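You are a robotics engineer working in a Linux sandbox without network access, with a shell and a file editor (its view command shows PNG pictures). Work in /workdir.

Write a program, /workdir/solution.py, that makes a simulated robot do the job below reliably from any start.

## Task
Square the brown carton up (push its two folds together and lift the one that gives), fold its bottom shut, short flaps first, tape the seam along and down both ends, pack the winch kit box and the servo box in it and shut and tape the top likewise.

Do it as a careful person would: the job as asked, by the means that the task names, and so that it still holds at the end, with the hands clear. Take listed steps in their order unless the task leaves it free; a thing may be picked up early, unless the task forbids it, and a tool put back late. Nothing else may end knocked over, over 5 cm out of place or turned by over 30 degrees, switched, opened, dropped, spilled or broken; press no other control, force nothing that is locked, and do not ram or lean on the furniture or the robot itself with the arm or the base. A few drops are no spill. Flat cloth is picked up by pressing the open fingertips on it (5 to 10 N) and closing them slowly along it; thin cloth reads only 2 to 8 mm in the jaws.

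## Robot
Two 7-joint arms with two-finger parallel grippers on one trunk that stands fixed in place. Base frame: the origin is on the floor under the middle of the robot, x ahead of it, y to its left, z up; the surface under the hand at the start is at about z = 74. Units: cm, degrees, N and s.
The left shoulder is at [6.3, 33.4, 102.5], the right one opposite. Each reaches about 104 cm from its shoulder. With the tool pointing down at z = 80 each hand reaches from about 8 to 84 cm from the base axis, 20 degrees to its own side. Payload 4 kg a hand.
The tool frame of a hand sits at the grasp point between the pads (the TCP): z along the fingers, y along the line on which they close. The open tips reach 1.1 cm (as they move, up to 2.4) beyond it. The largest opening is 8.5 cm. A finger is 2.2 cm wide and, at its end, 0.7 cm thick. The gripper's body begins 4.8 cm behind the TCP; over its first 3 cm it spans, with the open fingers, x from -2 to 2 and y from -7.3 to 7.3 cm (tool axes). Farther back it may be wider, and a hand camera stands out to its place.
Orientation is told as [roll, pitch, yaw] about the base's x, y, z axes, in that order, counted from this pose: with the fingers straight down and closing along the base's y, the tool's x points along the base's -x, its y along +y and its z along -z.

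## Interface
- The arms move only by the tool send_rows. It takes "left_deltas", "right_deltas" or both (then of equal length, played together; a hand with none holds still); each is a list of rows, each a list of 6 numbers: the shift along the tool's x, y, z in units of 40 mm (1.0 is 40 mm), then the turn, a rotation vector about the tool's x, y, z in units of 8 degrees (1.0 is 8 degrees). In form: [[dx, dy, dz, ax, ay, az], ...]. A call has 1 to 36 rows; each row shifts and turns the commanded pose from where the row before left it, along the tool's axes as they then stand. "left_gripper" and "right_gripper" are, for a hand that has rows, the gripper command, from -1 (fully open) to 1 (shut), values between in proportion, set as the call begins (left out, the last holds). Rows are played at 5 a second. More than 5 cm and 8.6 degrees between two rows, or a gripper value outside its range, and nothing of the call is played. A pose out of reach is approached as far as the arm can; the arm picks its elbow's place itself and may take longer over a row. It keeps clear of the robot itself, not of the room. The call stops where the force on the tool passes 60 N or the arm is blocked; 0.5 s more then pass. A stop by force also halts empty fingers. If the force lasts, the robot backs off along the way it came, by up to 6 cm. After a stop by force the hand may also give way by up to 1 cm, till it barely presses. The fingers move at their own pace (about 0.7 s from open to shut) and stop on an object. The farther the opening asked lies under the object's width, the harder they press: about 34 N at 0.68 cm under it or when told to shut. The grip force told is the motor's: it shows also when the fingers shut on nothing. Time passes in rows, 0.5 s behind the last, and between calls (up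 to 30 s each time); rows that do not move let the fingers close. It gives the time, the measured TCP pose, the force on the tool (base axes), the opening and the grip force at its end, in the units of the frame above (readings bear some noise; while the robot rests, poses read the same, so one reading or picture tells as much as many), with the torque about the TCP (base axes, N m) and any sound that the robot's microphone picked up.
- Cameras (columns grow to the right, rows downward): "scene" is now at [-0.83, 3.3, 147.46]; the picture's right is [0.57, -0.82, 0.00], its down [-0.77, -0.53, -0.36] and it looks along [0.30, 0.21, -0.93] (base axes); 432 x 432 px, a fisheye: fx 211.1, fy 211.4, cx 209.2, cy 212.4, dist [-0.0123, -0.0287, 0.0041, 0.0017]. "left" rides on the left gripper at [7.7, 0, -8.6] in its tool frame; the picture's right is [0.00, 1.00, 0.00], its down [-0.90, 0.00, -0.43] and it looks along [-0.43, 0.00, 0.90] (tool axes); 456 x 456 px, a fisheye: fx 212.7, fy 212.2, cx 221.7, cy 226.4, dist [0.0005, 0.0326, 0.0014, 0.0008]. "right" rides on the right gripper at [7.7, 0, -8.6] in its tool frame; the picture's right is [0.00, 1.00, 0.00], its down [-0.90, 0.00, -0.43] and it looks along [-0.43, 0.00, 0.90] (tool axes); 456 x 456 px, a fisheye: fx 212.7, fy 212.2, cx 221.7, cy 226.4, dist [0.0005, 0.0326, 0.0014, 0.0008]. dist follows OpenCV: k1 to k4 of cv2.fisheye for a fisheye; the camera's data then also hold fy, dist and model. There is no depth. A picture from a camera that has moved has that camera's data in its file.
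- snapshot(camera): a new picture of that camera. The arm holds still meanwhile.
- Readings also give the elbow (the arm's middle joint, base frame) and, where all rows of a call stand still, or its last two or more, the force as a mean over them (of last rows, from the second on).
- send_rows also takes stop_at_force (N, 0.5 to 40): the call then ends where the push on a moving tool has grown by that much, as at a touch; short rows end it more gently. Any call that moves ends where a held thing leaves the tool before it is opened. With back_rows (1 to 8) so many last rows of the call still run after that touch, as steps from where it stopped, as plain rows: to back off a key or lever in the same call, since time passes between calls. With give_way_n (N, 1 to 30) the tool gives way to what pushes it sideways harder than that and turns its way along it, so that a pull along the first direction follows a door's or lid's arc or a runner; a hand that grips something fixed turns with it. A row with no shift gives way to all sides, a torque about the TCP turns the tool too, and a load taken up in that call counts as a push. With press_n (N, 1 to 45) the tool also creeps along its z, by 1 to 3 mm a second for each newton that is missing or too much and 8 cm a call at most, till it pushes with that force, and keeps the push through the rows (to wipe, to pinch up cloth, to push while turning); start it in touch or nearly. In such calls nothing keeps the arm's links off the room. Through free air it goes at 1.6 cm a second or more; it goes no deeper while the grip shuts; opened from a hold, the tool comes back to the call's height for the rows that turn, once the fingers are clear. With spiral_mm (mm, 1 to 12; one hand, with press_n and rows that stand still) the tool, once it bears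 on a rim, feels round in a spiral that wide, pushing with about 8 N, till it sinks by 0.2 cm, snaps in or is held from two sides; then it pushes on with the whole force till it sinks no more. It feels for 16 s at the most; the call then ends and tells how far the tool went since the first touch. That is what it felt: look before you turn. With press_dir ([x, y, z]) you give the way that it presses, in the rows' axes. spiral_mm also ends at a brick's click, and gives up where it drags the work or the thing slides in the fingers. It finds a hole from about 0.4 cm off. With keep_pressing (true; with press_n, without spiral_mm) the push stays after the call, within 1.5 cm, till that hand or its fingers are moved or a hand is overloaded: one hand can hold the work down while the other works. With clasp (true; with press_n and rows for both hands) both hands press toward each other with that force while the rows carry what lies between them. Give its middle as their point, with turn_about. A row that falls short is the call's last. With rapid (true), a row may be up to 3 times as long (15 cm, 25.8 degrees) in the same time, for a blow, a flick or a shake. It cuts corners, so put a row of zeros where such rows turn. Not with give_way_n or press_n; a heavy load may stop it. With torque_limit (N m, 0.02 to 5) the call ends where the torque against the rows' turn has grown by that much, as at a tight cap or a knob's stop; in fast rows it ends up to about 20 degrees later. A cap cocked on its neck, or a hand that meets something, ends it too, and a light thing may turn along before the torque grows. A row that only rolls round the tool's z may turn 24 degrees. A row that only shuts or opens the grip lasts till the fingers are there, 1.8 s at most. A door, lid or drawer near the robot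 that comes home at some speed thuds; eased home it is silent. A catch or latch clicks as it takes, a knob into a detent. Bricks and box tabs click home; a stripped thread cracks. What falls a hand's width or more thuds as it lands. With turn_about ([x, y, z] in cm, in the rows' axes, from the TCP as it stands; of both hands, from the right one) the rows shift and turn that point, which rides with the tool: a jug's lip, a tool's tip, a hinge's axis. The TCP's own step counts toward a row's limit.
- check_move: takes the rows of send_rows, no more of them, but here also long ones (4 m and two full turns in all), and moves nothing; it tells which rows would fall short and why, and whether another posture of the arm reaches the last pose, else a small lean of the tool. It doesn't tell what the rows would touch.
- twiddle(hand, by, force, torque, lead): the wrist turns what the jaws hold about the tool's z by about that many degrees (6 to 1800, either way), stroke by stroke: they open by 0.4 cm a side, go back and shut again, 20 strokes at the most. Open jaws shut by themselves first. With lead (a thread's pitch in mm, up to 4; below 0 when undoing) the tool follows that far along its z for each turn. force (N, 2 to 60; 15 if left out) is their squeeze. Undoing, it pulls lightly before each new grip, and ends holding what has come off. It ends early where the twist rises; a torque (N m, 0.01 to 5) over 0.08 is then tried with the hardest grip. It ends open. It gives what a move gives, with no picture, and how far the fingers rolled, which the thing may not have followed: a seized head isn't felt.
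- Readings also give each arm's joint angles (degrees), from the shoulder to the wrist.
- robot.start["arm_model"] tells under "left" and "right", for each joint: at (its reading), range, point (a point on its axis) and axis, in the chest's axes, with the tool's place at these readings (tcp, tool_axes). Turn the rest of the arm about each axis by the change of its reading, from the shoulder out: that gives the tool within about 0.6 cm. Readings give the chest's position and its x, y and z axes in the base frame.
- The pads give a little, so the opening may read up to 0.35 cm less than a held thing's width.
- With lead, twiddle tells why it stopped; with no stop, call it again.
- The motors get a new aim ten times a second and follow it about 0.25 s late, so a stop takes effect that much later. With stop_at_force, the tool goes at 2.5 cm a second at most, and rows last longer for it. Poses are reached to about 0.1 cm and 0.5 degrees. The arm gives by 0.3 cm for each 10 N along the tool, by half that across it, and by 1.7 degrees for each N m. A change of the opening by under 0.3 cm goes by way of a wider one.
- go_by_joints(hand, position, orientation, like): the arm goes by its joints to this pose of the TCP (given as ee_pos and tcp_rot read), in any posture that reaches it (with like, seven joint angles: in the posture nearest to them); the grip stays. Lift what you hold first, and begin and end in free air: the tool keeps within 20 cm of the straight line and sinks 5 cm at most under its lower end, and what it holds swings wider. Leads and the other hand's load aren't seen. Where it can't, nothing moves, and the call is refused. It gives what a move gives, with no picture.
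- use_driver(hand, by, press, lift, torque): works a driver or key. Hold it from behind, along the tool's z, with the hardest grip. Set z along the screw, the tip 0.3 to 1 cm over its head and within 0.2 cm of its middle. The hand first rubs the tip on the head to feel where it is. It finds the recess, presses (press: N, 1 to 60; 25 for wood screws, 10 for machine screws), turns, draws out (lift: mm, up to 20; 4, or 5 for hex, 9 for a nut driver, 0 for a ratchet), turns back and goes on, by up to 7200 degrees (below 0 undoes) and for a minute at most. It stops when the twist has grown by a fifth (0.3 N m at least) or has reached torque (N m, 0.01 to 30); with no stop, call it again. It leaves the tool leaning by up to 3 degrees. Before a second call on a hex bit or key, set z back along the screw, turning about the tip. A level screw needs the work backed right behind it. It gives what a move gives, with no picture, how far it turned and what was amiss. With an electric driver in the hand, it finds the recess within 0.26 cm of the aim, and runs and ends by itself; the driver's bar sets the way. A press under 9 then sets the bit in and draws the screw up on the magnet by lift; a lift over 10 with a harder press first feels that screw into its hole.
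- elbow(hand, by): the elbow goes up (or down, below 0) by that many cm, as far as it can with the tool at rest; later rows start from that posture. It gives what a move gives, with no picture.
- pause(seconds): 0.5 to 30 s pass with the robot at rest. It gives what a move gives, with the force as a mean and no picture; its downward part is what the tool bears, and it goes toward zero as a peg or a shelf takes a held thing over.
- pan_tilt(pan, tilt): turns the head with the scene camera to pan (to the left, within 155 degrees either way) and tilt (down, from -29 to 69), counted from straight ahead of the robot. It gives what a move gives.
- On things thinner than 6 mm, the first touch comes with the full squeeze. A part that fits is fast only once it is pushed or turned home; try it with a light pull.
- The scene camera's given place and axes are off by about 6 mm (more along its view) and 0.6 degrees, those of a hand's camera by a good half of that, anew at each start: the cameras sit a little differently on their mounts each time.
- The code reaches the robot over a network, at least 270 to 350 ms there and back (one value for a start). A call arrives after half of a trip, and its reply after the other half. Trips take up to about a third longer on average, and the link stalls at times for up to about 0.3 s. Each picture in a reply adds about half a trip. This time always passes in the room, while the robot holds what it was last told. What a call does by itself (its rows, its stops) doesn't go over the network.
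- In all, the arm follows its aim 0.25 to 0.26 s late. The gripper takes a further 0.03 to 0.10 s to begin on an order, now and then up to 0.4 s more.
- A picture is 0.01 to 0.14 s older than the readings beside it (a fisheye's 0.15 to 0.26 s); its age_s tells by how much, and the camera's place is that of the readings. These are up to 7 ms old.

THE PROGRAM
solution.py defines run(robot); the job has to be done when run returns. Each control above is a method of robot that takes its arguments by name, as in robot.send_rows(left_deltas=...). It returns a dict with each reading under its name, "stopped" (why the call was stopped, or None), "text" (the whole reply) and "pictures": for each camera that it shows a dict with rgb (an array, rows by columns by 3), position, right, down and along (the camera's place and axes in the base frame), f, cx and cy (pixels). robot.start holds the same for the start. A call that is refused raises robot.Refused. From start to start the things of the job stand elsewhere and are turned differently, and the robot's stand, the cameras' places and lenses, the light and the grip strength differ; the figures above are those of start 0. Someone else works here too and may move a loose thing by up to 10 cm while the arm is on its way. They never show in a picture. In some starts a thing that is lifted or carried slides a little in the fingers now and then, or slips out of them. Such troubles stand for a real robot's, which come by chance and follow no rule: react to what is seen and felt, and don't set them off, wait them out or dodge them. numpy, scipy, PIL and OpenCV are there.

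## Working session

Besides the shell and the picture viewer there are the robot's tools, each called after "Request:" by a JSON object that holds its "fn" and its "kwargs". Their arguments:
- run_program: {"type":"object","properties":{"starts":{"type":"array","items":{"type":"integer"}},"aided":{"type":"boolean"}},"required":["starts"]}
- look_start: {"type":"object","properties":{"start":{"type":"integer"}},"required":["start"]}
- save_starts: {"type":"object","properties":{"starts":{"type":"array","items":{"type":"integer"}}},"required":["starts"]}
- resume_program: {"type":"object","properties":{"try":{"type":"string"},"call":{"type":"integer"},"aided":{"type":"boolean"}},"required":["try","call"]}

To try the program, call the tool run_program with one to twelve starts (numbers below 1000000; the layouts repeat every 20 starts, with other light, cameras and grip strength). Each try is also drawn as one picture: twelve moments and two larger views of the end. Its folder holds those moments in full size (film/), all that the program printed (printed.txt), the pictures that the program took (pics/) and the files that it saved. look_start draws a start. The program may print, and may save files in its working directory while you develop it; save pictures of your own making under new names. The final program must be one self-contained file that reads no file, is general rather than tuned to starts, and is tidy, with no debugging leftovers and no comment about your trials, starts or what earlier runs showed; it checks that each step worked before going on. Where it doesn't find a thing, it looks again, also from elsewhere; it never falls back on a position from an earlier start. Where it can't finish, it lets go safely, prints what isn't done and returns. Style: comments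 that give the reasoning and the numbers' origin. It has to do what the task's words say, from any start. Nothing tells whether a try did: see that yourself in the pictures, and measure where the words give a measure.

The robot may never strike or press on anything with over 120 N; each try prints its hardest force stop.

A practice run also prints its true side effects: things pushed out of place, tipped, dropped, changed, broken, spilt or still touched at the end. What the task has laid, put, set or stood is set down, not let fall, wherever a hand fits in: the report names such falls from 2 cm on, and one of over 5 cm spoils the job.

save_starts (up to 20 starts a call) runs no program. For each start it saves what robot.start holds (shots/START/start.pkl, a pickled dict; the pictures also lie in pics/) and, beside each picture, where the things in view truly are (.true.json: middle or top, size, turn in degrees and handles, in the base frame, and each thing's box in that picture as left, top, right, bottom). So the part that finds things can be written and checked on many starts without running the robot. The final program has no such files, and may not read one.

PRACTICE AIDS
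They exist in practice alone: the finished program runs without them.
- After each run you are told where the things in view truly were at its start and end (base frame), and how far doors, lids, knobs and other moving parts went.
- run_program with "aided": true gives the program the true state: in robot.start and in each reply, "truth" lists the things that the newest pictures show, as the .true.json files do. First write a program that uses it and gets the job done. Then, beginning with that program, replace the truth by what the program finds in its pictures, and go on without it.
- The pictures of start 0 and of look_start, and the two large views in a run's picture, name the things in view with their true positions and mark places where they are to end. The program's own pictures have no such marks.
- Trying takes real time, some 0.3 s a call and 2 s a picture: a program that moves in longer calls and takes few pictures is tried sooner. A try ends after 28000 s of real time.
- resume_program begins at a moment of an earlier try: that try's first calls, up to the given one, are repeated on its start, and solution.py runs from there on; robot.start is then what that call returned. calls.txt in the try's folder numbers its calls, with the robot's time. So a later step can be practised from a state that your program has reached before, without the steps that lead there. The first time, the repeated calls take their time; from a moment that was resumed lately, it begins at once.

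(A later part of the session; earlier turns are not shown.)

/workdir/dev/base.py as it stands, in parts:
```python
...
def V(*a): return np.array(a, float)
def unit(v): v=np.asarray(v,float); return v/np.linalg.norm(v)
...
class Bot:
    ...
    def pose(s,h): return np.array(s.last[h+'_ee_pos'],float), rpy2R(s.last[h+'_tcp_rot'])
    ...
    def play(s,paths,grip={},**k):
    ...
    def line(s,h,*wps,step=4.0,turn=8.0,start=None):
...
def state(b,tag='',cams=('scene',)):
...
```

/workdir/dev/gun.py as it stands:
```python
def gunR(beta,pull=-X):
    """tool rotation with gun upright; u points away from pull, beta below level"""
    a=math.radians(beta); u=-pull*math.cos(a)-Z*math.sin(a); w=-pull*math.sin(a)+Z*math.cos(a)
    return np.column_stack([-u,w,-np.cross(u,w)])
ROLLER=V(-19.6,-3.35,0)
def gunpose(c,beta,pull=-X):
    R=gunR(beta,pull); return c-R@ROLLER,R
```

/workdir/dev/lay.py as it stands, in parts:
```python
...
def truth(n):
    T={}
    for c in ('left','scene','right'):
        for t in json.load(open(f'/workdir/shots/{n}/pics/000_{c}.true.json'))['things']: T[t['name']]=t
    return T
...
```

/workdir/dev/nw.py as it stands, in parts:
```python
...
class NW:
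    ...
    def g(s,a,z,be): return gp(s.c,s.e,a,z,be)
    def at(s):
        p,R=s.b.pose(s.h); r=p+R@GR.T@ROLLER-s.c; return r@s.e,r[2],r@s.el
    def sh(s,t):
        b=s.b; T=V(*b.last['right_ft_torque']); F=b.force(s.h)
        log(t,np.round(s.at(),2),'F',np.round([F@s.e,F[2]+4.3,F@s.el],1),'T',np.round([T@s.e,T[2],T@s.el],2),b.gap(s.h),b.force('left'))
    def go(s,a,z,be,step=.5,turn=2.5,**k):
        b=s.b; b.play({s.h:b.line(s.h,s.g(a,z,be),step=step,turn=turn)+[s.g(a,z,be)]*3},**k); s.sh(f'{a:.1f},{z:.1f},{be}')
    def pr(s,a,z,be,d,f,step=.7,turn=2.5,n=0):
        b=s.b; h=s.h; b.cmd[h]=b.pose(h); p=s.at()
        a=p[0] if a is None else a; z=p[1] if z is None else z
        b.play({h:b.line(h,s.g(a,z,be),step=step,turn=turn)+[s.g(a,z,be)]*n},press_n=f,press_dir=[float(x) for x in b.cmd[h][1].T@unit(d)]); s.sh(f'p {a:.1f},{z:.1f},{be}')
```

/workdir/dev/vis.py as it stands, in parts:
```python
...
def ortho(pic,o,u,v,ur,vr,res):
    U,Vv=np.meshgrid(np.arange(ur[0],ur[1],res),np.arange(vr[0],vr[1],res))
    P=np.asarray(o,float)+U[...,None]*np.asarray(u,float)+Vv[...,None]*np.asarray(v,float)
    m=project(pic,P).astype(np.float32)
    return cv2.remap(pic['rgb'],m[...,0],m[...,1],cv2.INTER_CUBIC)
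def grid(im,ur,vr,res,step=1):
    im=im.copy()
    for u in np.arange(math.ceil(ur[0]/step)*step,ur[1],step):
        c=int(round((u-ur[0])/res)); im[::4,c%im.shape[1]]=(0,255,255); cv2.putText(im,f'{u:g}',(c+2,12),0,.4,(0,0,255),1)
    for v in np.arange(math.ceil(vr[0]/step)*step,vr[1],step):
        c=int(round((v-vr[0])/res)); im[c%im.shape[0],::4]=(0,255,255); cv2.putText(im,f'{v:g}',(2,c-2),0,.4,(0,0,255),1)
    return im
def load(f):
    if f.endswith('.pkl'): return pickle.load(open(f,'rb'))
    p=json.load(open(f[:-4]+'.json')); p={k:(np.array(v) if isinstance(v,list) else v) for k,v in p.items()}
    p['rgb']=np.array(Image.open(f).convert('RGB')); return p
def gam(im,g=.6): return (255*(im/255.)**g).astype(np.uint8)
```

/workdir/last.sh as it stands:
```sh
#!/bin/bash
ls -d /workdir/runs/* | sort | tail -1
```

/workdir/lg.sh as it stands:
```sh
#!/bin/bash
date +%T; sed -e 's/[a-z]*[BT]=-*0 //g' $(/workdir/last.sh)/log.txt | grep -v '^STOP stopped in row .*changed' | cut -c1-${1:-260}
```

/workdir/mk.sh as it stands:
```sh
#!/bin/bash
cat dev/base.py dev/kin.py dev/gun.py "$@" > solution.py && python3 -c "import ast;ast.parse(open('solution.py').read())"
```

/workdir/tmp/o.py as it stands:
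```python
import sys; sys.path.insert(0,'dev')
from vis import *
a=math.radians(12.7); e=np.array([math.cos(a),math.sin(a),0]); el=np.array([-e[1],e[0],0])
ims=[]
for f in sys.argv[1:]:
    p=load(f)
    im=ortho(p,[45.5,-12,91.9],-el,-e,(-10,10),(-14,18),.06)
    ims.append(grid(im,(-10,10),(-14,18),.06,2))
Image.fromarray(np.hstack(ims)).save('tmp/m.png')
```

```bash
cd /workdir; ./lg.sh 200; d=$(./last.sh); python3 tmp/o.py $d/[abc]_scene.pkl $d/[ac]_left.pkl
```

```text
21:29:27
start [4.88 1.27 0.08] F [ 0.1 -0.1 -0.8] T [-0.04  0.02  0.05] 2.22 [-0.2  0.6 11.3]
p 4.9,1.3,90 [4.85 1.23 0.07] F [1.2 9.8 0.1] T [-0.02  0.    0.13] 2.22 [-0.2  1.3 12.2]
TEXT 2 ['heard: rip']
p 2.0,1.2,80 [2.23 1.2  0.18] F [ 1.5 11.3 -0.4] T [-0.12 -0.01 -0.11] 2.22 [-0.1 -0.7 12. ]
TEXT 3 ['heard: rip, rip']
p -1.0,1.2,68 [-0.88  1.16  0.02] F [1.  9.6 0.2] T [-0.02  0.   -0.36] 2.22 [-0.5  0.9 12.9]
TEXT 4 ['heard: rip, rip']
p -4.0,1.2,56 [-3.96  1.13 -0.  ] F [0.7 7.4 0.3] T [ 0.09  0.05 -0.58] 2.22 [-1.1  0.5 12. ]
TEXT 5 ['heard: rip']
p -7.0,1.1,45 [-7.09  1.09 -0.17] F [ 0.6  7.  -0. ] T [ 0.18  0.06 -0.54] 2.22 [-0.2  0.3 11.7]
TEXT 6 ['heard: rip']
p -10.6,1.1,40 [-10.56   1.09  -0.12] F [0.4 7.4 0.5] T [ 0.04  0.01 -0.58] 2.22 [-0.8  1.1 12.7]
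<a> backB=90 backT=-1 backW=92 frontB=90 leftB=91 leftW=88 rightB=90 rightW=88 | [47.1, -20.0, 86.6] yaw 12.0 tilt 90
-11.4,0.6,40 [-12.12   0.32   0.2 ] F [-4.3  4.9  0.5] T [-0.12 -0.02  0.32] 2.22 [-0.2  0.8 11.7]
-11.7,0.4,40 [-12.31   0.15   0.19] F [-3.8  5.4  0.3] T [0.   0.02 0.29] 2.22 [-1.1  0.4 11.6]
TEXT 9 ['heard: rip']
-12.0,0.2,40 [-12.52  -0.3    0.2 ] F [-2.8  1.2 -0.4] T [0.02 0.03 0.55] 2.22 [ 0.   0.6 12.3]
-12.1,-0.2,40 [-12.54  -0.56   0.19] F [-1.6  0.   0.4] T [-0.01  0.03  0.58] 2.22 [-0.4  1.  12. ]
-12.9,-0.8,40 [-13.21  -1.2    0.1 ] F [0.1 0.  0.5] T [-0.   -0.03  0.27] 2.22 [-0.4  0.4 12.2]
-12.9,-2.0,40 [-13.15  -2.36   0.02] F [0.4 0.3 0.5] T [-0.03 -0.02  0.3 ] 2.22 [-0.5  0.7 12.8]
-12.2,-2.0,40 [-12.69  -2.55   0.17] F [-3.4  0.5  0.1] T [-0.1  -0.05  0.61] 2.22 [ 1.   0.7 11.5]
-12.2,-2.3,40 [-12.68  -2.78   0.15] F [-2.6  1.1 -0.6] T [-0.   -0.05  0.62] 2.22 [ 0.1  1.2 11.6]
-12.2,-2.6,40 [-12.68  -3.03   0.14] F [-2.4  1.   0.7] T [0.01 0.02 0.58] 2.22 [-0.4  1.2 11.2]
-12.2,-3.0,40 [-12.67  -3.44   0.08] F [-3.   2.1 -0.2] T [-0.09 -0.06  0.6 ] 2.22 [-0.4  0.8 11.5]
-12.2,-3.5,40 [-12.65  -3.8    0.1 ] F [-3.   2.   0.4] T [-0.03 -0.02  0.56] 2.22 [ 0.7 -0.3 11.5]
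<b> backB=90 backT=-1 backW=92 frontB=90 leftB=91 leftW=88 rightB=90 rightW=88 | [47.1, -20.0, 86.6] yaw 12.0 tilt 90
-12.9,-3.0,40 [-13.15  -3.26   0.06] F [-1.   0.3 -0.7] T [-0.02 -0.01  0.28] 2.22 [-0.2  0.3 12. ]
-12.9,-6.0,40 [-13.27  -6.35   0.15] F [ 0.2  0.8 -0.7] T [-0.03  0.01  0.3 ] 2.22 [ 0.2  1.5 12. ]
-12.0,-6.0,40 [-12.62  -6.49   0.19] F [-3.5  1.2 -0.2] T [-0.09  0.01  0.7 ] 2.22 [-0.5  1.3 12.9]
-11.9,-5.0,40 [-12.55  -5.53   0.15] F [-3.1 -0.9 -0.2] T [-0.   -0.02  0.89] 2.22 [ 0.4  0.6 12.7]
-11.9,-4.0,40 [-12.54  -4.6    0.14] F [-3.8 -1.5  0.9] T [ 0.   -0.03  0.82] 2.22 [-0.6  0.4 11.4]
-11.9,-3.0,40 [-12.51  -3.45   0.14] F [-2.5 -0.2  0.6] T [ 0.01 -0.02  0.71] 2.22 [ 0.1  1.  12.1]
TEXT 24 ['heard: rip']
-11.9,-2.0,40 [-12.51  -2.58   0.11] F [-2.6 -0.6  0.6] T [-0.   -0.08  0.89] 2.22 [ 0.1  0.8 11.7]
-14.0,2.0,40 [-14.19   1.6    0.02] F [ 0.4  0.  -0.4] T [-0.07 -0.01  0.27] 2.22 [-0.1  0.5 11.4]
TEXT 26 ['heard: snap']
-14.0,8.0,40 [-14.1    7.69  -0.12] F [-0.5  0.3  0.1] T [-0.04 -0.01  0.29] 2.22 [-0.3 -0.2 12.5]
<c> backB=90 backT=-1 backW=92 frontB=90 leftB=91 leftW=88 rightB=90 rightW=88 | [47.2, -20.0, 86.6] yaw 12.0 tilt 90
```

View /workdir/tmp/m.png

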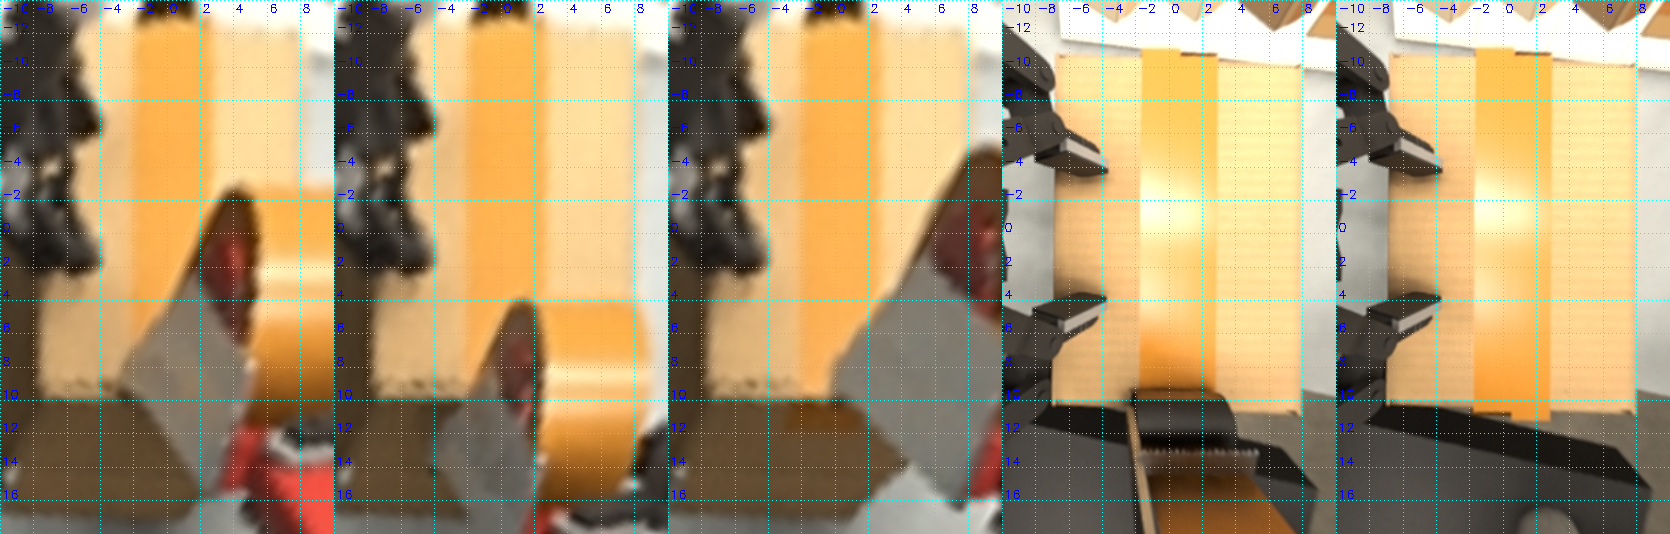

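```bash
cd /workdir
cat > dev/e29.py <<'E'
def run(robot):
    n=NW(robot); b=n.b; go=n.go; e=n.e; h='right'
    b.cmd['right']=b.pose('right'); n.sh('start')
    n.pr(None,None,90,-Z,8,n=3)
    n.pr(-2,None,65,-Z,11); n.pr(-9.5,None,44,-Z,12)
    B=44; s1=-11.2; k=1.15; D=unit(e-Z)
    def pp(pts,f):
        b.cmd[h]=b.pose(h); o=V(*n.at()[:2])-V(*pts[0]); o=V(1,-1)*(o@V(1,-1))/2
        path=b.line(h,*[n.g(a+o[0],z+o[1],B) for a,z in pts[1:]],step=.3)
        b.play({h:path},press_n=f,press_dir=[float(x) for x in b.cmd[h][1].T@D]); n.sh('pp')
    arc=lambda *A:[(s1-k*math.sin(a),k*math.cos(a)) for a in np.radians(A)]
    pp([(-9.5,k)]+arc(0),9); pp(arc(0,15,30,45),9); pp(arc(45,60,75,90),9)
    for d in (0,.6,1.2,1.8): pp([(s1-k,-d),(s1-k,-d-.6)],9)
    pp([(s1-k,-2.4),(s1-k,-4)],9); pp([(s1-k,-4),(s1-k,-6)],9)
    state(b,'b')
    s,z,_=n.at()
    b.cmd[h]=b.pose(h)
    for be in (50,54,58,62,66,70):
        a=math.radians(be); off=max(1.2,-1.2*math.cos(a)+2.45*math.sin(a))-1.2
        go(s-off-.1,z,be)
    go(s-3,z,60); go(-15,2,60); go(-15,9,60); state(b,'c',('scene','left'))
E
./mk.sh dev/nw.py dev/e29.py
```

```text
(no output)
```

Request:
{"fn": "resume_program", "kwargs": {"try": "runs/037_start12", "call": 142, "aided": true}}

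```text
start 12: the program ran to its end; ended at 422 s after 24 calls; force stops 0; side effects: carton back bottom is still touched; tape gun is still touched; picture: runs/044_start12/film.png
truly, at the start (base frame, cm): brown carton middle [45.1, -6.7, 74.2], turned -95.0 degrees; winch kit box middle [37.9, 28.0, 76.2], turned 30.0 degrees; brown carton inside top [40.6, -6.3, 81.8], turned -95.0 degrees; servo box middle [63.9, 11.1, 75.8], turned 85.0 degrees; brown carton back top flap middle [52.7, -22.4, 75.1], turned to 0.0 degrees (shut 90.0, open 0.0); brown carton back wall middle [43.8, -21.6, 75.1], turned to 178.0 degrees (shut 90.0, open 0.0); brown carton front top flap middle [53.9, -7.4, 74.2], turned to 0.0 degrees (shut 90.0, open 0.0); brown carton left top flap middle [53.8, -3.9, 74.8], turned to 0.0 degrees (shut 90.0, open 0.0); brown carton back bottom flap middle [35.0, -20.9, 75.1], turned to 0.0 degrees (shut 90.0, open 0.0); brown carton left wall middle [45.4, -3.2, 74.8], turned to 2.0 degrees (shut 90.0, open 0.0); brown carton front bottom flap middle [36.2, -6.0, 74.2], turned to 0.0 degrees (shut 90.0, open 0.0); brown carton left bottom flap middle [36.9, -2.5, 74.8], turned to 0.0 degrees (shut 90.0, open 0.0); carton leaflet middle [82.1, -16.5, 87.3], turned -84.0 degrees; red tape gun middle [48.0, -48.9, 76.9], turned 14.0 degrees; teal club t-shirt middle [80.1, 28.1, 77.8]
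truly, at the end (base frame, cm): brown carton middle [47.1, -20.0, 86.6], turned 12.0 degrees; winch kit box middle [37.9, 28.0, 76.2], turned 30.0 degrees; brown carton inside top [45.5, -12.5, 91.1], turned 12.0 degrees; servo box middle [63.9, 11.1, 75.8], turned 85.0 degrees; brown carton back bottom flap middle [45.2, -8.6, 91.7], turned to 90.4 degrees (shut 90.0, open 0.0); brown carton back wall middle [44.4, -4.9, 86.6], turned to 92.1 degrees (shut 90.0, open 0.0); red tape gun middle [29.3, -15.1, 113.9], turned 23.0 degrees; brown carton left bottom flap middle [38.6, -14.1, 91.2], turned to 92.1 degrees (shut 90.0, open 0.0); brown carton right bottom flap middle [52.9, -10.8, 91.0], turned to 94.2 degrees (shut 90.0, open 0.0); brown carton front bottom flap middle [46.3, -16.3, 91.7], turned to 90.4 degrees (shut 90.0, open 0.0); brown carton left wall middle [34.8, -14.8, 86.6], turned to 87.9 degrees (shut 90.0, open 0.0); brown carton right wall middle [56.7, -10.1, 86.6], turned to 87.9 degrees (shut 90.0, open 0.0); brown carton back top flap middle [44.4, -4.9, 77.8], turned to -0.8 degrees (shut 90.0, open 0.0); brown carton left top flap middle [34.8, -14.8, 78.1], turned to -0.0 degrees (shut 90.0, open 0.0); carton leaflet middle [82.1, -16.5, 87.3], turned -84.0 degrees
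truly, parts that move: brown carton back top flap turns from 90 (shut) to 0 (open) degrees: 0 at the start, -1 to 0 on the way, -0.8 at the end; brown carton back wall turns from 90 (shut) to 0 (open) degrees: 178 at the start, 92.1 to 178 on the way, 92.1 at the end; brown carton front top flap turns from 90 (shut) to 0 (open) degrees: 0 at the start, 0 to 0 on the way, 0 at the end; brown carton left top flap turns from 90 (shut) to 0 (open) degrees: 0 at the start, 0 to 0 on the way, -0 at the end; brown carton back bottom flap turns from 90 (shut) to 0 (open) degrees: 0 at the start, 0 to 90.5 on the way, 90.4 at the end; brown carton left wall turns from 90 (shut) to 0 (open) degrees: 2 at the start, 2 to 87.9 on the way, 87.9 at the end; brown carton front bottom flap turns from 90 (shut) to 0 (open) degrees: 0 at the start, 0 to 90.4 on the way, 90.4 at the end; brown carton left bottom flap turns from 90 (shut) to 0 (open) degrees: 0 at the start, 0 to 92.5 on the way, 92.1 at the end
```

```bash
cd /workdir; ./lg.sh 200; d=$(./last.sh); python3 tmp/o.py $d/[abc]_scene.pkl $d/[ac]_left.pkl
```

```text
21:35:10
start [4.88 1.27 0.08] F [ 0.1 -0.1 -0.8] T [-0.04  0.02  0.05] 2.22 [-0.2  0.6 11.3]
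p 4.9,1.3,90 [4.85 1.23 0.07] F [1.2 9.8 0.1] T [-0.02  0.    0.13] 2.22 [-0.2  1.3 12.2]
TEXT 2 ['heard: rip, rip, rip']
p -2.0,1.2,65 [-1.27  1.12  0.2 ] F [ 2.1 13.4  0.3] T [ 0.04  0.   -0.86] 2.22 [ 0.1 -0.9 11.7]
TEXT 3 ['heard: rip, rip']
p -9.5,1.1,44 [-9.18  0.99 -0.01] F [ 1.  10.4  0.2] T [ 0.02 -0.03 -1.04] 2.22 [-0.6  0.7 12.8]
TEXT 4 ['heard: rip']
pp [-10.32   0.75  -0.04] F [ 1.3 11.9 -0.4] T [ 0.04 -0.01 -1.49] 2.26 [-1.2  0.6 12. ]
pp [-11.31   0.2   -0.04] F [ 0.7 14.8 -0.6] T [-0.13 -0.09 -1.55] 2.37 [-0.5  0.7 12.3]
pp [-11.94  -0.27  -0.08] F [-0.8 16.4 -1.1] T [-0.18 -0.12 -1.71] 2.48 [ 0.1  0.9 12.7]
pp [-12.25  -0.64   0.02] F [-1.  16.3 -0.7] T [-0.27 -0.16 -1.77] 2.52 [ 1.3  0.5 12.1]
pp [-12.55  -0.99   0.06] F [-1.7 16.7 -1.1] T [-0.23 -0.1  -1.85] 2.64 [-0.5  1.2 10.8]
pp [-12.91  -1.3    0.  ] F [-1.1 16.8 -0.8] T [-0.19 -0.1  -1.9 ] 2.7 [ 0.6  1.4 12.4]
pp [-13.12  -1.57  -0.01] F [-1.4 15.9 -0.6] T [-0.17 -0.15 -1.96] 2.73 [-0.5  0.7 11.9]
pp [-13.8   -2.28  -0.04] F [-0.4 17.6 -0.6] T [-0.22 -0.17 -2.1 ] 2.89 [ 0.   0.7 11.3]
pp [-14.77  -3.36  -0.13] F [ 1.5 16.6 -1. ] T [-0.15 -0.04 -2.35] 3.11 [-0.9  1.1 12.2]
<b> backB=90 backT=-1 backW=92 frontB=90 leftB=91 leftW=88 rightB=91 rightW=88 | [47.1, -20.0, 86.6] yaw 12.0 tilt 90
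TEXT 13 ['heard: rip']
-14.9,-3.4,50 [-14.82  -3.22   0.19] F [-1.8 19.9 -1.5] T [-0.18 -0.16 -2.48] 3.2 [-0.6  1.1 11.8]
-14.9,-3.4,54 [-14.84  -3.13   0.21] F [-2.3 21.7 -1.3] T [-0.19 -0.17 -2.54] 3.3 [-0.3  0.2 11.7]
-15.1,-3.4,58 [-14.69  -3.12   0.23] F [-2.  24.8 -1.7] T [-0.24 -0.28 -2.87] 3.39 [ 0.4  1.2 11.8]
TEXT 16 ['heard: rip']
-15.3,-3.4,62 [-14.91  -3.12   0.16] F [-2.3 27.5 -2.6] T [-0.31 -0.33 -3.1 ] 3.51 [-0.8  2.2 11. ]
-15.4,-3.4,66 [-14.78  -3.07   0.18] F [-4.2 31.3 -1.6] T [-0.24 -0.26 -3.44] 3.63 [-0.7  1.8 12.1]
-15.6,-3.4,70 [-14.64  -2.7    0.41] F [-3.6 37.5 -1.8] T [-0.13 -0.23 -4.13] 3.63 [-0.6  2.3 11.6]
-17.8,-3.4,60 [-18.05  -3.68   0.15] F [ 0.4 11.3 -1.3] T [ 0.    0.01 -1.39] 3.73 [-1.3  1.2 12.7]
TEXT 20 ['heard: snap']
-15.0,2.0,60 [-15.67   0.58   0.02] F [0.8 0.8 0.3] T [-0.05  0.01  0.24] 2.22 [-0.4  1.4 12.3]
LAG right 1.7 [-67.6, 59.1, -74.7, 126.9, -47.4, 73.1, -26.0] 
-15.0,9.0,60 [-15.19   7.47   0.04] F [-0.3  0.4 -0.2] T [-0.05 -0.01  0.19] 2.22 [-0.7  0.1 12.6]
<c> backB=90 backT=-1 backW=92 frontB=90 leftB=92 leftW=88 rightB=94 rightW=88 | [47.1, -20.0, 86.6] yaw 12.0 tilt 90
```

View /workdir/tmp/m.png

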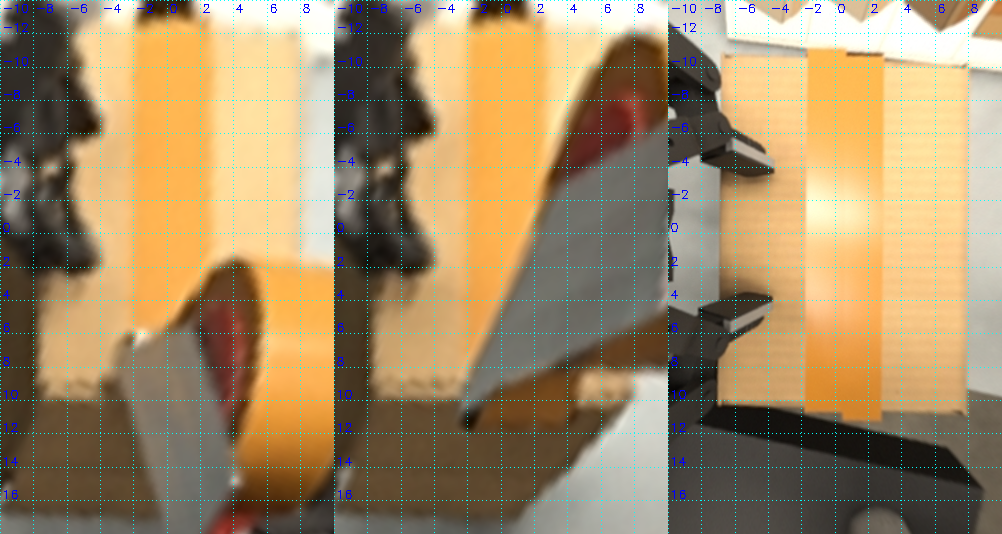

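```bash
cd /workdir
cat > dev/e29.py <<'E'
def run(robot):
    n=NW(robot); b=n.b; go=n.go; e=n.e; h='right'
    b.cmd['right']=b.pose('right'); n.sh('start')
    n.pr(None,None,90,-Z,8,n=3)
    n.pr(2,None,80,-Z,9); n.pr(-7,None,70,-Z,9); n.pr(-9,None,58,-Z,9);  n.pr(-10.8,None,46,-Z,9)
    B=46; s1=-11.2; k=1.2
    b.cmd[h]=b.pose(h); z=n.at()[1]
    path=b.line(h,*[n.g(s1-k*math.sin(a),z-k+k*math.cos(a),B) for a in np.radians([0,20,40,60,75])],n.g(s1-1.8,-.6,B),n.g(s1-1.8,-1.2,B),step=.4)
    b.play({h:path}); n.sh('hop')
    b.cmd[h]=b.pose(h); go(s1-1.8,-1.6,B)
    n.pr(None,None,B,e,6,n=4)
    for d in (3,5,7): n.pr(None,-d,B,e,6,step=.4)
    state(b,'b')
    for be in (50,54,58,62,66): n.pr(None,-7,be,e,4,turn=1.5)
    b.cmd[h]=b.pose(h); s=n.at()[0]
    go(s-2,-7,60); go(-15,2,60); go(-15,9,60); go(-16,9,90); state(b,'c',('scene','left'))
E
./mk.sh dev/nw.py dev/e29.py
cat > tmp/o2.py <<'E'
import sys; sys.path.insert(0,'dev')
from vis import *
a=math.radians(12.7); e=np.array([math.cos(a),math.sin(a),0]); el=np.array([-e[1],e[0],0])
ims=[]
for f in sys.argv[1:]:
    p=load(f)
    im=ortho(p,np.array([45.5,-12,91.9])-e*10,-el,[0,0,-1],(-10,10),(-4,18),.06)
    ims.append(grid(gam(im),(-10,10),(-4,18),.06,2))
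Image.fromarray(np.hstack(ims)).save('tmp/m.png')
E
```

```text
(no output)
```

Request:
{"fn": "resume_program", "kwargs": {"try": "runs/037_start12", "call": 142, "aided": true}}

```text
start 12: the program ran to its end; ended at 422 s after 23 calls; force stops 0; side effects: carton back bottom is still touched; tape gun is still touched; picture: runs/045_start12/film.png
truly, at the start (base frame, cm): brown carton middle [45.1, -6.7, 74.2], turned -95.0 degrees; winch kit box middle [37.9, 28.0, 76.2], turned 30.0 degrees; brown carton inside top [40.6, -6.3, 81.8], turned -95.0 degrees; servo box middle [63.9, 11.1, 75.8], turned 85.0 degrees; brown carton back top flap middle [52.7, -22.4, 75.1], turned to 0.0 degrees (shut 90.0, open 0.0); brown carton back wall middle [43.8, -21.6, 75.1], turned to 178.0 degrees (shut 90.0, open 0.0); brown carton front top flap middle [53.9, -7.4, 74.2], turned to 0.0 degrees (shut 90.0, open 0.0); brown carton left top flap middle [53.8, -3.9, 74.8], turned to 0.0 degrees (shut 90.0, open 0.0); brown carton back bottom flap middle [35.0, -20.9, 75.1], turned to 0.0 degrees (shut 90.0, open 0.0); brown carton left wall middle [45.4, -3.2, 74.8], turned to 2.0 degrees (shut 90.0, open 0.0); brown carton front bottom flap middle [36.2, -6.0, 74.2], turned to 0.0 degrees (shut 90.0, open 0.0); brown carton left bottom flap middle [36.9, -2.5, 74.8], turned to 0.0 degrees (shut 90.0, open 0.0); carton leaflet middle [82.1, -16.5, 87.3], turned -84.0 degrees; red tape gun middle [48.0, -48.9, 76.9], turned 14.0 degrees; teal club t-shirt middle [80.1, 28.1, 77.8]
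truly, at the end (base frame, cm): brown carton middle [47.3, -20.0, 86.6], turned 13.0 degrees; winch kit box middle [37.9, 28.0, 76.2], turned 30.0 degrees; brown carton inside top [45.7, -12.5, 91.1], turned 13.0 degrees; servo box middle [63.9, 11.1, 75.8], turned 85.0 degrees; brown carton back bottom flap middle [45.3, -8.6, 91.7], turned to 90.3 degrees (shut 90.0, open 0.0); brown carton back wall middle [44.5, -4.9, 86.6], turned to 92.0 degrees (shut 90.0, open 0.0); red tape gun middle [34.9, -14.3, 114.9], turned -80.0 degrees; brown carton left bottom flap middle [38.7, -14.2, 91.2], turned to 91.4 degrees (shut 90.0, open 0.0); brown carton right bottom flap middle [53.1, -10.7, 91.3], turned to 90.4 degrees (shut 90.0, open 0.0); brown carton front bottom flap middle [46.5, -16.2, 91.7], turned to 90.2 degrees (shut 90.0, open 0.0); brown carton left wall middle [35.0, -14.9, 86.6], turned to 88.0 degrees (shut 90.0, open 0.0); brown carton right wall middle [56.8, -10.0, 86.6], turned to 88.0 degrees (shut 90.0, open 0.0); brown carton back top flap middle [44.5, -4.8, 77.8], turned to -0.5 degrees (shut 90.0, open 0.0); brown carton left top flap middle [35.0, -14.9, 78.1], turned to -0.0 degrees (shut 90.0, open 0.0); carton leaflet middle [82.1, -16.5, 87.3], turned -84.0 degrees
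truly, parts that move: brown carton back top flap turns from 90 (shut) to 0 (open) degrees: 0 at the start, -1 to 0 on the way, -0.5 at the end; brown carton back wall turns from 90 (shut) to 0 (open) degrees: 178 at the start, 92 to 178 on the way, 92 at the end; brown carton front top flap turns from 90 (shut) to 0 (open) degrees: 0 at the start, 0 to 0 on the way, 0 at the end; brown carton left top flap turns from 90 (shut) to 0 (open) degrees: 0 at the start, 0 to 0 on the way, -0 at the end; brown carton back bottom flap turns from 90 (shut) to 0 (open) degrees: 0 at the start, 0 to 90.3 on the way, 90.3 at the end; brown carton left wall turns from 90 (shut) to 0 (open) degrees: 2 at the start, 2 to 88 on the way, 88 at the end; brown carton front bottom flap turns from 90 (shut) to 0 (open) degrees: 0 at the start, 0 to 90.4 on the way, 90.2 at the end; brown carton left bottom flap turns from 90 (shut) to 0 (open) degrees: 0 at the start, 0 to 91.4 on the way, 91.4 at the end
```

```bash
cd /workdir; ./lg.sh 200; d=$(./last.sh); python3 tmp/o2.py $d/[abc]_scene.pkl runs/043_start12/c_scene.pkl
```

```text
21:40:24
start [4.88 1.27 0.08] F [ 0.1 -0.1 -0.8] T [-0.04  0.02  0.05] 2.22 [-0.2  0.6 11.3]
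p 4.9,1.3,90 [4.85 1.23 0.07] F [1.2 9.8 0.1] T [-0.02  0.    0.13] 2.22 [-0.2  1.3 12.2]
TEXT 2 ['heard: rip']
p 2.0,1.2,80 [2.29 1.2  0.18] F [1.7 9.4 0.4] T [ 0.03  0.   -0.13] 2.22 [-0.1 -0.8 12. ]
TEXT 3 ['heard: rip, rip, rip']
p -7.0,1.2,70 [-6.94  1.17 -0.06] F [ 1.2 10.6  0.7] T [ 0.08  0.02 -0.38] 2.22 [-0.4  0.5 12.7]
TEXT 4 ['heard: rip']
p -9.0,1.2,58 [-9.07  1.13 -0.07] F [ 0.6  6.3 -0.6] T [-0.   -0.02 -0.46] 2.22 [-1.4  0.8 12.1]
TEXT 5 ['heard: rip']
p -10.8,1.1,46 [-10.88   1.08  -0.06] F [-0.3  5.6 -0.3] T [-0.02  0.04 -0.22] 2.22 [-0.3  0.4 11.7]
hop [-13.1   -1.34  -0.2 ] F [0.3 0.7 0.4] T [-0.07 -0.01  0.27] 2.22 [-0.9  1.2 12.8]
-13.0,-1.6,46 [-12.95  -1.55   0.05] F [0.  0.7 0. ] T [-0.02 -0.01  0.3 ] 2.22 [-0.4  0.9 11.9]
TEXT 8 ['heard: rip']
p -13.0,-1.6,46 [-12.6   -1.72   0.06] F [-4.   1.9  0.4] T [-0.03 -0.03  0.72] 2.22 [ 1.2  0.5 12.2]
TEXT 9 ['heard: rip']
p -12.6,-3.0,46 [-12.55  -3.05   0.1 ] F [-5.3  2.4 -0.4] T [-0.06 -0.04  0.97] 2.22 [ 0.7  1.3 12.6]
TEXT 10 ['heard: rip']
p -12.5,-5.0,46 [-12.44  -5.09  -0.04] F [-6.6  1.1 -0.2] T [-0.02 -0.07  1.08] 2.22 [ 0.1  0.9 11.6]
p -12.4,-7.0,46 [-12.32  -6.96  -0.08] F [-7.   1.7 -0.3] T [-0.12 -0.16  1.14] 2.22 [ 1.9  1.4 12.3]
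<b> backB=90 backT=-1 backW=92 frontB=90 leftB=91 leftW=88 rightB=90 rightW=88 | [47.3, -20.0, 86.6] yaw 13.0 tilt 90
p -12.3,-7.0,50 [-12.39  -6.8    0.  ] F [-3.2  1.6  0.7] T [-0.06 -0.08  0.45] 2.22 [ 1.6  0.4 12.6]
p -12.4,-7.0,54 [-13.08  -6.92   0.03] F [-4.6  2.1 -0.4] T [-0.11 -0.06  0.53] 2.22 [ 1.7  0.8 11.2]
p -13.1,-7.0,58 [-13.64  -6.97  -0.06] F [-4.2  2.7  0.8] T [-0.02 -0.07  0.5 ] 2.22 [ 2.   1.4 11.6]
p -13.6,-7.0,62 [-14.13  -6.89   0.06] F [-4.9  5.   0.8] T [-0.08 -0.03  0.46] 2.22 [ 1.9  0.2 12.1]
p -14.1,-7.0,66 [-14.82  -6.93   0.01] F [-5.9  5.9  0.4] T [-0.07 -0.08  0.52] 2.22 [ 0.6  1.1 11.9]
-16.8,-7.0,60 [-16.44  -7.15  -0.18] F [0.3 0.2 1. ] T [0.01 0.03 0.22] 2.22 [ 0.8  0.8 12.1]
-15.0,2.0,60 [-14.63   1.91   0.02] F [-0.1  1.1 -0.1] T [-0.02  0.01  0.22] 2.22 [ 1.2  0.1 11.9]
TEXT 19 ['heard: snap']
-15.0,9.0,60 [-14.8    8.69   0.07] F [-1.  -0.1  0.6] T [-0.03 -0.01  0.25] 2.22 [ 1.2 -0.2 12.2]
-16.0,9.0,90 [-15.72   8.88   0.08] F [ 0.2 -1.2 -0.2] T [-0.03  0.03  0.06] 2.22 [ 1.7  0.  12.4]
<c> backB=90 backW=92 frontB=90 leftB=91 leftW=88 rightB=90 rightW=88 | [47.3, -20.0, 86.6] yaw 13.0 tilt 90
```

View /workdir/tmp/m.png

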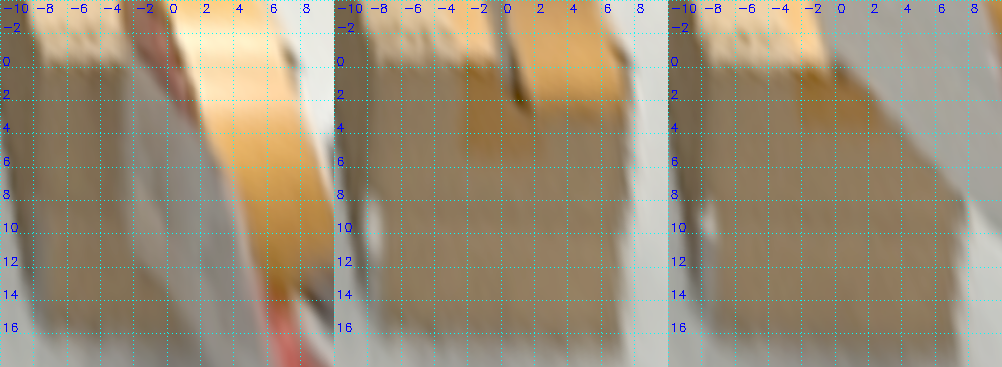

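```bash
cd /workdir; cat > dev/e29.py <<'E'
def run(robot):
    n=NW(robot); b=n.b; go=n.go; e=n.e; h='right'
    b.cmd['right']=b.pose('right')
    n.pr(None,None,90,-Z,8,n=3)
    n.pr(2,None,80,-Z,9); n.pr(-7,None,70,-Z,9); n.pr(-9,None,58,-Z,10);  n.pr(-10.8,None,44,-Z,10)
    B=44; s1=-11.2; k=1.2
    b.cmd[h]=b.pose(h); z=n.at()[1]
    path=b.line(h,*[n.g(s1-k*math.sin(a),z-k+k*math.cos(a),B) for a in np.radians([0,20,40,60,75])],n.g(s1-1.8,-.6,B),n.g(s1-1.8,-1.4,B),step=.4)
    b.play({h:path}); n.sh('hop')
    n.pr(None,None,B,e,6,n=4)
    n.pr(None,-5.8,B,e,6,step=.4)
    for be in (50,54,58,62,66,70): n.pr(None,-5.8,be,e,5,turn=1.5)
    b.cmd[h]=b.pose(h); s=n.at()[0]
    go(s-2,-6,60); go(-15,2,60); go(-15,9,60); go(-16,12,90); state(b,'c',('scene','left'))
E
./mk.sh dev/nw.py dev/e29.py
```

```text
(no output)
```

Request:
{"fn": "resume_program", "kwargs": {"try": "runs/037_start12", "call": 142, "aided": true}}

```text
start 12: the program ran to its end; ended at 419 s after 20 calls; force stops 0; side effects: carton back bottom is still touched; tape gun is still touched; picture: runs/046_start12/film.png
truly, at the start (base frame, cm): brown carton middle [45.1, -6.7, 74.2], turned -95.0 degrees; winch kit box middle [37.9, 28.0, 76.2], turned 30.0 degrees; brown carton inside top [40.6, -6.3, 81.8], turned -95.0 degrees; servo box middle [63.9, 11.1, 75.8], turned 85.0 degrees; brown carton back top flap middle [52.7, -22.4, 75.1], turned to 0.0 degrees (shut 90.0, open 0.0); brown carton back wall middle [43.8, -21.6, 75.1], turned to 178.0 degrees (shut 90.0, open 0.0); brown carton front top flap middle [53.9, -7.4, 74.2], turned to 0.0 degrees (shut 90.0, open 0.0); brown carton left top flap middle [53.8, -3.9, 74.8], turned to 0.0 degrees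 (shut 90.0, open 0.0); brown carton back bottom flap middle [35.0, -20.9, 75.1], turned to 0.0 degrees (shut 90.0, open 0.0); brown carton left wall middle [45.4, -3.2, 74.8], turned to 2.0 degrees (shut 90.0, open 0.0); brown carton front bottom flap middle [36.2, -6.0, 74.2], turned to 0.0 degrees (shut 90.0, open 0.0); brown carton left bottom flap middle [36.9, -2.5, 74.8], turned to 0.0 degrees (shut 90.0, open 0.0); carton leaflet middle [82.1, -16.5, 87.3], turned -84.0 degrees; red tape gun middle [48.0, -48.9, 76.9], turned 14.0 degrees; teal club t-shirt middle [80.1, 28.1, 77.8]
truly, at the end (base frame, cm): brown carton middle [47.3, -20.0, 86.6], turned 13.0 degrees; winch kit box middle [37.9, 28.0, 76.2], turned 30.0 degrees; brown carton inside top [45.6, -12.5, 91.1], turned 13.0 degrees; servo box middle [63.9, 11.1, 75.8], turned 85.0 degrees; brown carton back bottom flap middle [45.3, -8.6, 91.7], turned to 90.3 degrees (shut 90.0, open 0.0); brown carton back wall middle [44.5, -4.9, 86.6], turned to 92.0 degrees (shut 90.0, open 0.0); red tape gun middle [35.1, -14.3, 117.7], turned -104.0 degrees; brown carton left bottom flap middle [38.7, -14.2, 91.2], turned to 91.4 degrees (shut 90.0, open 0.0); brown carton right bottom flap middle [53.0, -10.7, 91.3], turned to 90.4 degrees (shut 90.0, open 0.0); brown carton front bottom flap middle [46.5, -16.3, 91.7], turned to 90.3 degrees (shut 90.0, open 0.0); brown carton left wall middle [35.0, -14.9, 86.6], turned to 88.0 degrees (shut 90.0, open 0.0); brown carton right wall middle [56.8, -10.0, 86.6], turned to 88.0 degrees (shut 90.0, open 0.0); brown carton back top flap middle [44.4, -4.8, 77.8], turned to -0.6 degrees (shut 90.0, open 0.0); brown carton left top flap middle [35.0, -14.9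, 78.1], turned to -0.0 degrees (shut 90.0, open 0.0); carton leaflet middle [82.1, -16.5, 87.3], turned -84.0 degrees
truly, parts that move: brown carton back top flap turns from 90 (shut) to 0 (open) degrees: 0 at the start, -1 to 0 on the way, -0.6 at the end; brown carton back wall turns from 90 (shut) to 0 (open) degrees: 178 at the start, 92 to 178 on the way, 92 at the end; brown carton front top flap turns from 90 (shut) to 0 (open) degrees: 0 at the start, 0 to 0 on the way, 0 at the end; brown carton left top flap turns from 90 (shut) to 0 (open) degrees: 0 at the start, 0 to 0 on the way, -0 at the end; brown carton back bottom flap turns from 90 (shut) to 0 (open) degrees: 0 at the start, 0 to 90.3 on the way, 90.3 at the end; brown carton left wall turns from 90 (shut) to 0 (open) degrees: 2 at the start, 2 to 88 on the way, 88 at the end; brown carton front bottom flap turns from 90 (shut) to 0 (open) degrees: 0 at the start, 0 to 90.4 on the way, 90.3 at the end; brown carton left bottom flap turns from 90 (shut) to 0 (open) degrees: 0 at the start, 0 to 91.4 on the way, 91.4 at the end
```

```bash
cd /workdir; ./lg.sh 200 | tail -22; d=$(./last.sh); python3 tmp/o2.py $d/[abc]_scene.pkl runs/045_start12/c_scene.pkl
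```

```text
TEXT 3 ['heard: rip, rip, rip']
p -7.0,1.2,70 [-6.82  1.16  0.02] F [ 1.2 10.8  0.9] T [ 0.11  0.02 -0.41] 2.22 [-0.4  0.2 12.6]
TEXT 4 ['heard: rip']
p -9.0,1.2,58 [-9.    1.14 -0.04] F [0.4 6.1 0.1] T [ 0.08  0.03 -0.42] 2.22 [-1.3  0.6 12.1]
TEXT 5 ['heard: rip']
p -10.8,1.1,44 [-10.99   1.08  -0.14] F [ 0.4  5.7 -0.3] T [-0.04  0.03 -0.4 ] 2.22 [-0.3  0.4 11.8]
hop [-13.13  -1.56  -0.13] F [0.3 0.7 0.4] T [-0.08 -0.01  0.27] 2.22 [-0.9  1.  12.7]
p -13.1,-1.6,44 [-12.67  -1.71   0.15] F [-3.2  1.5  0.3] T [ 0.01 -0.02  0.71] 2.22 [-0.2  0.7 11.7]
TEXT 8 ['heard: rip']
p -12.7,-5.8,44 [-12.38  -5.83   0.03] F [-6.6  2.3 -0.2] T [-0.03 -0.11  1.12] 2.22 [ 1.   0.7 11.6]
TEXT 9 ['heard: snap']
p -12.4,-5.8,50 [-12.37  -5.66  -0.22] F [-2.7  0.4 -0.1] T [0.04 0.03 0.61] 2.22 [ 0.5  0.  12.2]
p -12.4,-5.8,54 [-12.58  -5.83   0.06] F [-1.1 -0.1  0.3] T [-0.03 -0.01  0.43] 2.22 [ 0.5  1.2 12.3]
p -12.6,-5.8,58 [-12.81  -5.59   0.02] F [-3.3  1.7  0. ] T [-0.06 -0.05  0.45] 2.22 [ 1.6  1.5 12.3]
p -12.8,-5.8,62 [-13.39  -5.71   0.07] F [-3.7  4.3  0.7] T [-0.13 -0.07  0.42] 2.22 [ 1.4  0.5 12.8]
p -13.4,-5.8,66 [-13.91  -5.78   0.  ] F [-5.2  6.  -0.5] T [-0.21 -0.04  0.53] 2.22 [ 0.9  0.3 12. ]
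p -13.9,-5.8,70 [-14.41  -5.76   0.01] F [-5.   6.1  0.2] T [-0.11 -0.08  0.45] 2.22 [ 1.9  1.4 11.6]
-16.4,-6.0,60 [-16.09  -6.13  -0.14] F [-0.5 -0.2 -0.4] T [-0.02 -0.01  0.22] 2.22 [ 1.5  0.3 12.4]
-15.0,2.0,60 [-14.56   1.81  -0.08] F [ 0.8  0.2 -0.3] T [-0.02 -0.02  0.21] 2.22 [ 0.9  0.8 12.6]
-15.0,9.0,60 [-14.58   8.71   0.05] F [-0.2  0.  -0.6] T [-0.03  0.03  0.21] 2.22 [ 1.   0.4 11.6]
-16.0,12.0,90 [-15.53  11.72   0.04] F [-1.1 -0.7  0.6] T [0.   0.   0.11] 2.22 [ 0.1  0.5 12.1]
<c> backB=90 backT=-1 backW=92 frontB=90 leftB=91 leftW=88 rightB=90 rightW=88 | [47.3, -20.0, 86.6] yaw 13.0 tilt 90
```

View /workdir/tmp/m.png

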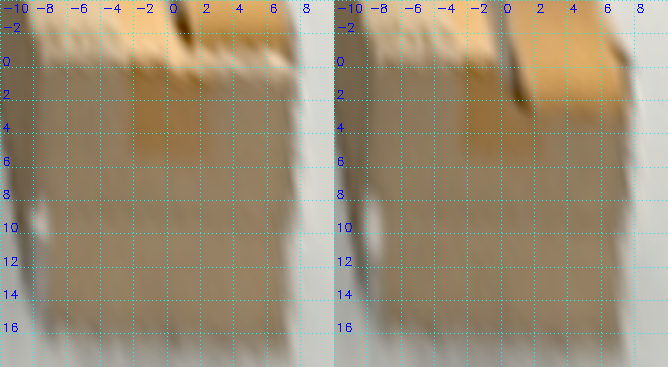

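```bash
cd /workdir
cat dev/lay.py; cat > tmp/l.py <<'E'
import sys; sys.path.insert(0,'dev')
from lay import *
for n in range(20):
    T=truth(n); f=lambda k:(f"{T[k]['centre'][0]:5.1f} {T[k]['centre'][1]:5.1f} {T[k]['yaw']:5.0f}" if k in T else ' '*17)
    print(n,'| C',f('brown carton'),'| G',f('red tape gun'),'| W',f('winch kit box'),'| S',f('servo box'),'| L',f('carton leaflet'),[ (k[:9],T[k]['centre'][:2]) for k in T if 'shirt' in k], [k for k in T if not any(s in k for s in('carton','gun','box','shirt'))])
E
python3 tmp/l.py
```

```text
import json,numpy as np,math
from PIL import Image,ImageDraw
def truth(n):
    T={}
    for c in ('left','scene','right'):
        for t in json.load(open(f'/workdir/shots/{n}/pics/000_{c}.true.json'))['things']: T[t['name']]=t
    return T
if __name__=='__main__':
    S=2.2; W,H=320,230; im=Image.new('RGB',(W*5,H*4),'white'); d=ImageDraw.Draw(im)
    for n in range(20):
        T=truth(n); ox,oy=n%5*W,n//5*H
        P=lambda p:(ox+W/2-20-p[1]*S,oy+H-5-p[0]*S)
        def rect(c,yaw,a0,a1,b0,b1,col):
            u=np.array([math.cos(math.radians(yaw)),math.sin(math.radians(yaw))]); v=np.array([-u[1],u[0]]); c=np.array(c[:2])
            d.polygon([P(c+u*a+v*b) for a,b in((a0,b0),(a1,b0),(a1,b1),(a0,b1))],outline=col)
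        d.rectangle([ox,oy,ox+W,oy+H],outline='grey'); d.text((ox+3,oy+3),str(n),fill='black')
        for y in(33,-33,0): x,y_=P((6 if y else 0,y)); d.ellipse([x-4,y_-4,x+4,y_+4],fill='black')
        for k,t in T.items():
            if k=='brown carton': rect(t['centre'],t['yaw'],-11,26,-12.65,12.65,'brown')
            elif 'size' in t and 'centre' in t: rect(t['centre'],t['yaw'],-t['size'][0]/2,t['size'][0]/2,-t['size'][1]/2,t['size'][1]/2,{'r':'red','w':'green','s':'blue','c':'black'}.get(k[0],'grey'))
            elif 'corners' in t: d.polygon([P(c) for c in t['corners']],outline='teal')
    im.save('/workdir/tmp/lay.png')
0 | C  58.1   0.0  -113 | G  54.3 -36.1   -14 | W  68.1  20.4   -49 | S  49.6  26.9   -49 | L                   [('teal club', [85.1, 33.1])] []
1 | C  47.6   2.1  -105 | G                   | W  38.6  22.6   123 | S  59.7  21.8   121 | L                   [('teal club', [80.1, 33.1])] []
2 | C  49.7  -8.7   -98 | G  53.1 -48.4    10 | W  59.0  20.4     9 | S  64.3   9.2   -25 | L  88.2 -25.4   -91 [('teal club', [85.1, 23.2])] []
3 | C  50.9 -20.9   -94 | G  54.0 -55.6    20 | W  44.1  13.5    13 | S  63.0  11.5  -165 | L                   [] []
4 | C  39.5 -11.0   -90 | G  40.5 -51.5     0 | W  34.7  18.0    -5 | S  46.9   9.5   -21 | L  67.5 -18.5   -90 [('teal club', [70.1, 23.2])] []
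5 | C  44.7   0.0   -77 | G  43.3 -35.1    14 | W  33.9  19.9    39 | S  47.8  33.0  -143 | L  77.2 -11.8   -83 [('teal club', [75.1, 33.1])] []
6 | C                   | G  47.4 -53.1     0 | W  40.1   3.4  -172 | S  41.7  13.4    92 | L  83.2 -34.8   -97 [] []
7 | C  46.2  -6.5  -103 | G  48.9 -51.4     5 | W  44.0  14.3   142 | S  59.4  15.9   103 | L  79.8 -26.2   -86 [('teal club', [80.1, 23.2])] []
8 | C  49.6   1.4   -94 | G  45.5 -45.9    18 | W  33.9  28.1   -65 | S  55.6  27.3   -74 | L  78.7  -9.9  -107 [('teal club', [75.1, 33.2])] []
9 | C  49.3  -5.7   -89 | G  44.6 -47.5    24 | W  34.0  11.0   -11 | S  42.3  20.9   145 | L  78.7 -16.4   -85 [('teal club', [75.1, 28.2])] []
10 | C  35.5  -1.2   -66 | G  43.5 -43.2    -4 | W  38.3  20.2   -20 | S  42.9  33.4  -145 | L  68.3  -6.6   -76 [('teal club', [70.1, 33.2])] []
11 | C  49.5  -6.0   -90 | G  50.5 -46.4     0 | W  44.1  12.8    60 | S  62.6  25.0    70 | L  77.5 -13.5   -90 [('teal club', [80.1, 28.2])] []
12 | C  45.1  -6.7   -95 | G  48.0 -48.9    14 | W  37.9  28.0    30 | S  63.9  11.1    85 | L  82.1 -16.5   -84 [('teal club', [80.1, 28.1])] []
13 | C                   | G                   | W  52.3  29.1     7 | S  53.9  15.2    19 | L                   [('teal club', [80.1, 28.1])] []
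14 | C  43.9  -7.1   -89 | G  46.9 -45.5    10 | W  36.8  18.1   114 | S  49.4  14.5   -34 | L  70.9 -12.9   -84 [('teal club', [75.1, 28.2])] []
15 | C                   | G  45.6 -65.6     5 | W  32.4  -7.8    12 | S  48.7  -4.5   142 | L  73.7 -33.7   -87 [('teal club', [75.4, -75.6])] []
16 | C  49.2 -21.7   -79 | G  47.3 -55.2    -1 | W  43.6   2.1  -170 | S  61.0   5.8   -33 | L  80.3 -29.5  -101 [('teal club', [80.1, 13.2])] []
17 | C  47.3  -1.3   -87 | G  53.7 -43.4     4 | W  42.7  25.1   -82 | S  55.1  17.3     2 | L  77.7 -10.1   -99 [('teal club', [80.1, 33.1])] []
18 | C  38.5  -9.9   -95 | G  42.9 -56.1    13 | W  45.1  20.6   -33 | S  42.9   7.8   -40 | L  69.9 -16.6   -74 [('teal club', [70.1, 23.2])] []
19 | C  53.6  -9.3  -101 | G  57.4 -50.5    -1 | W  56.6   8.6  -167 | S  48.2  18.3  -152 | L  88.7 -24.4   -81 [('teal club', [85.1, 23.2])] []
```

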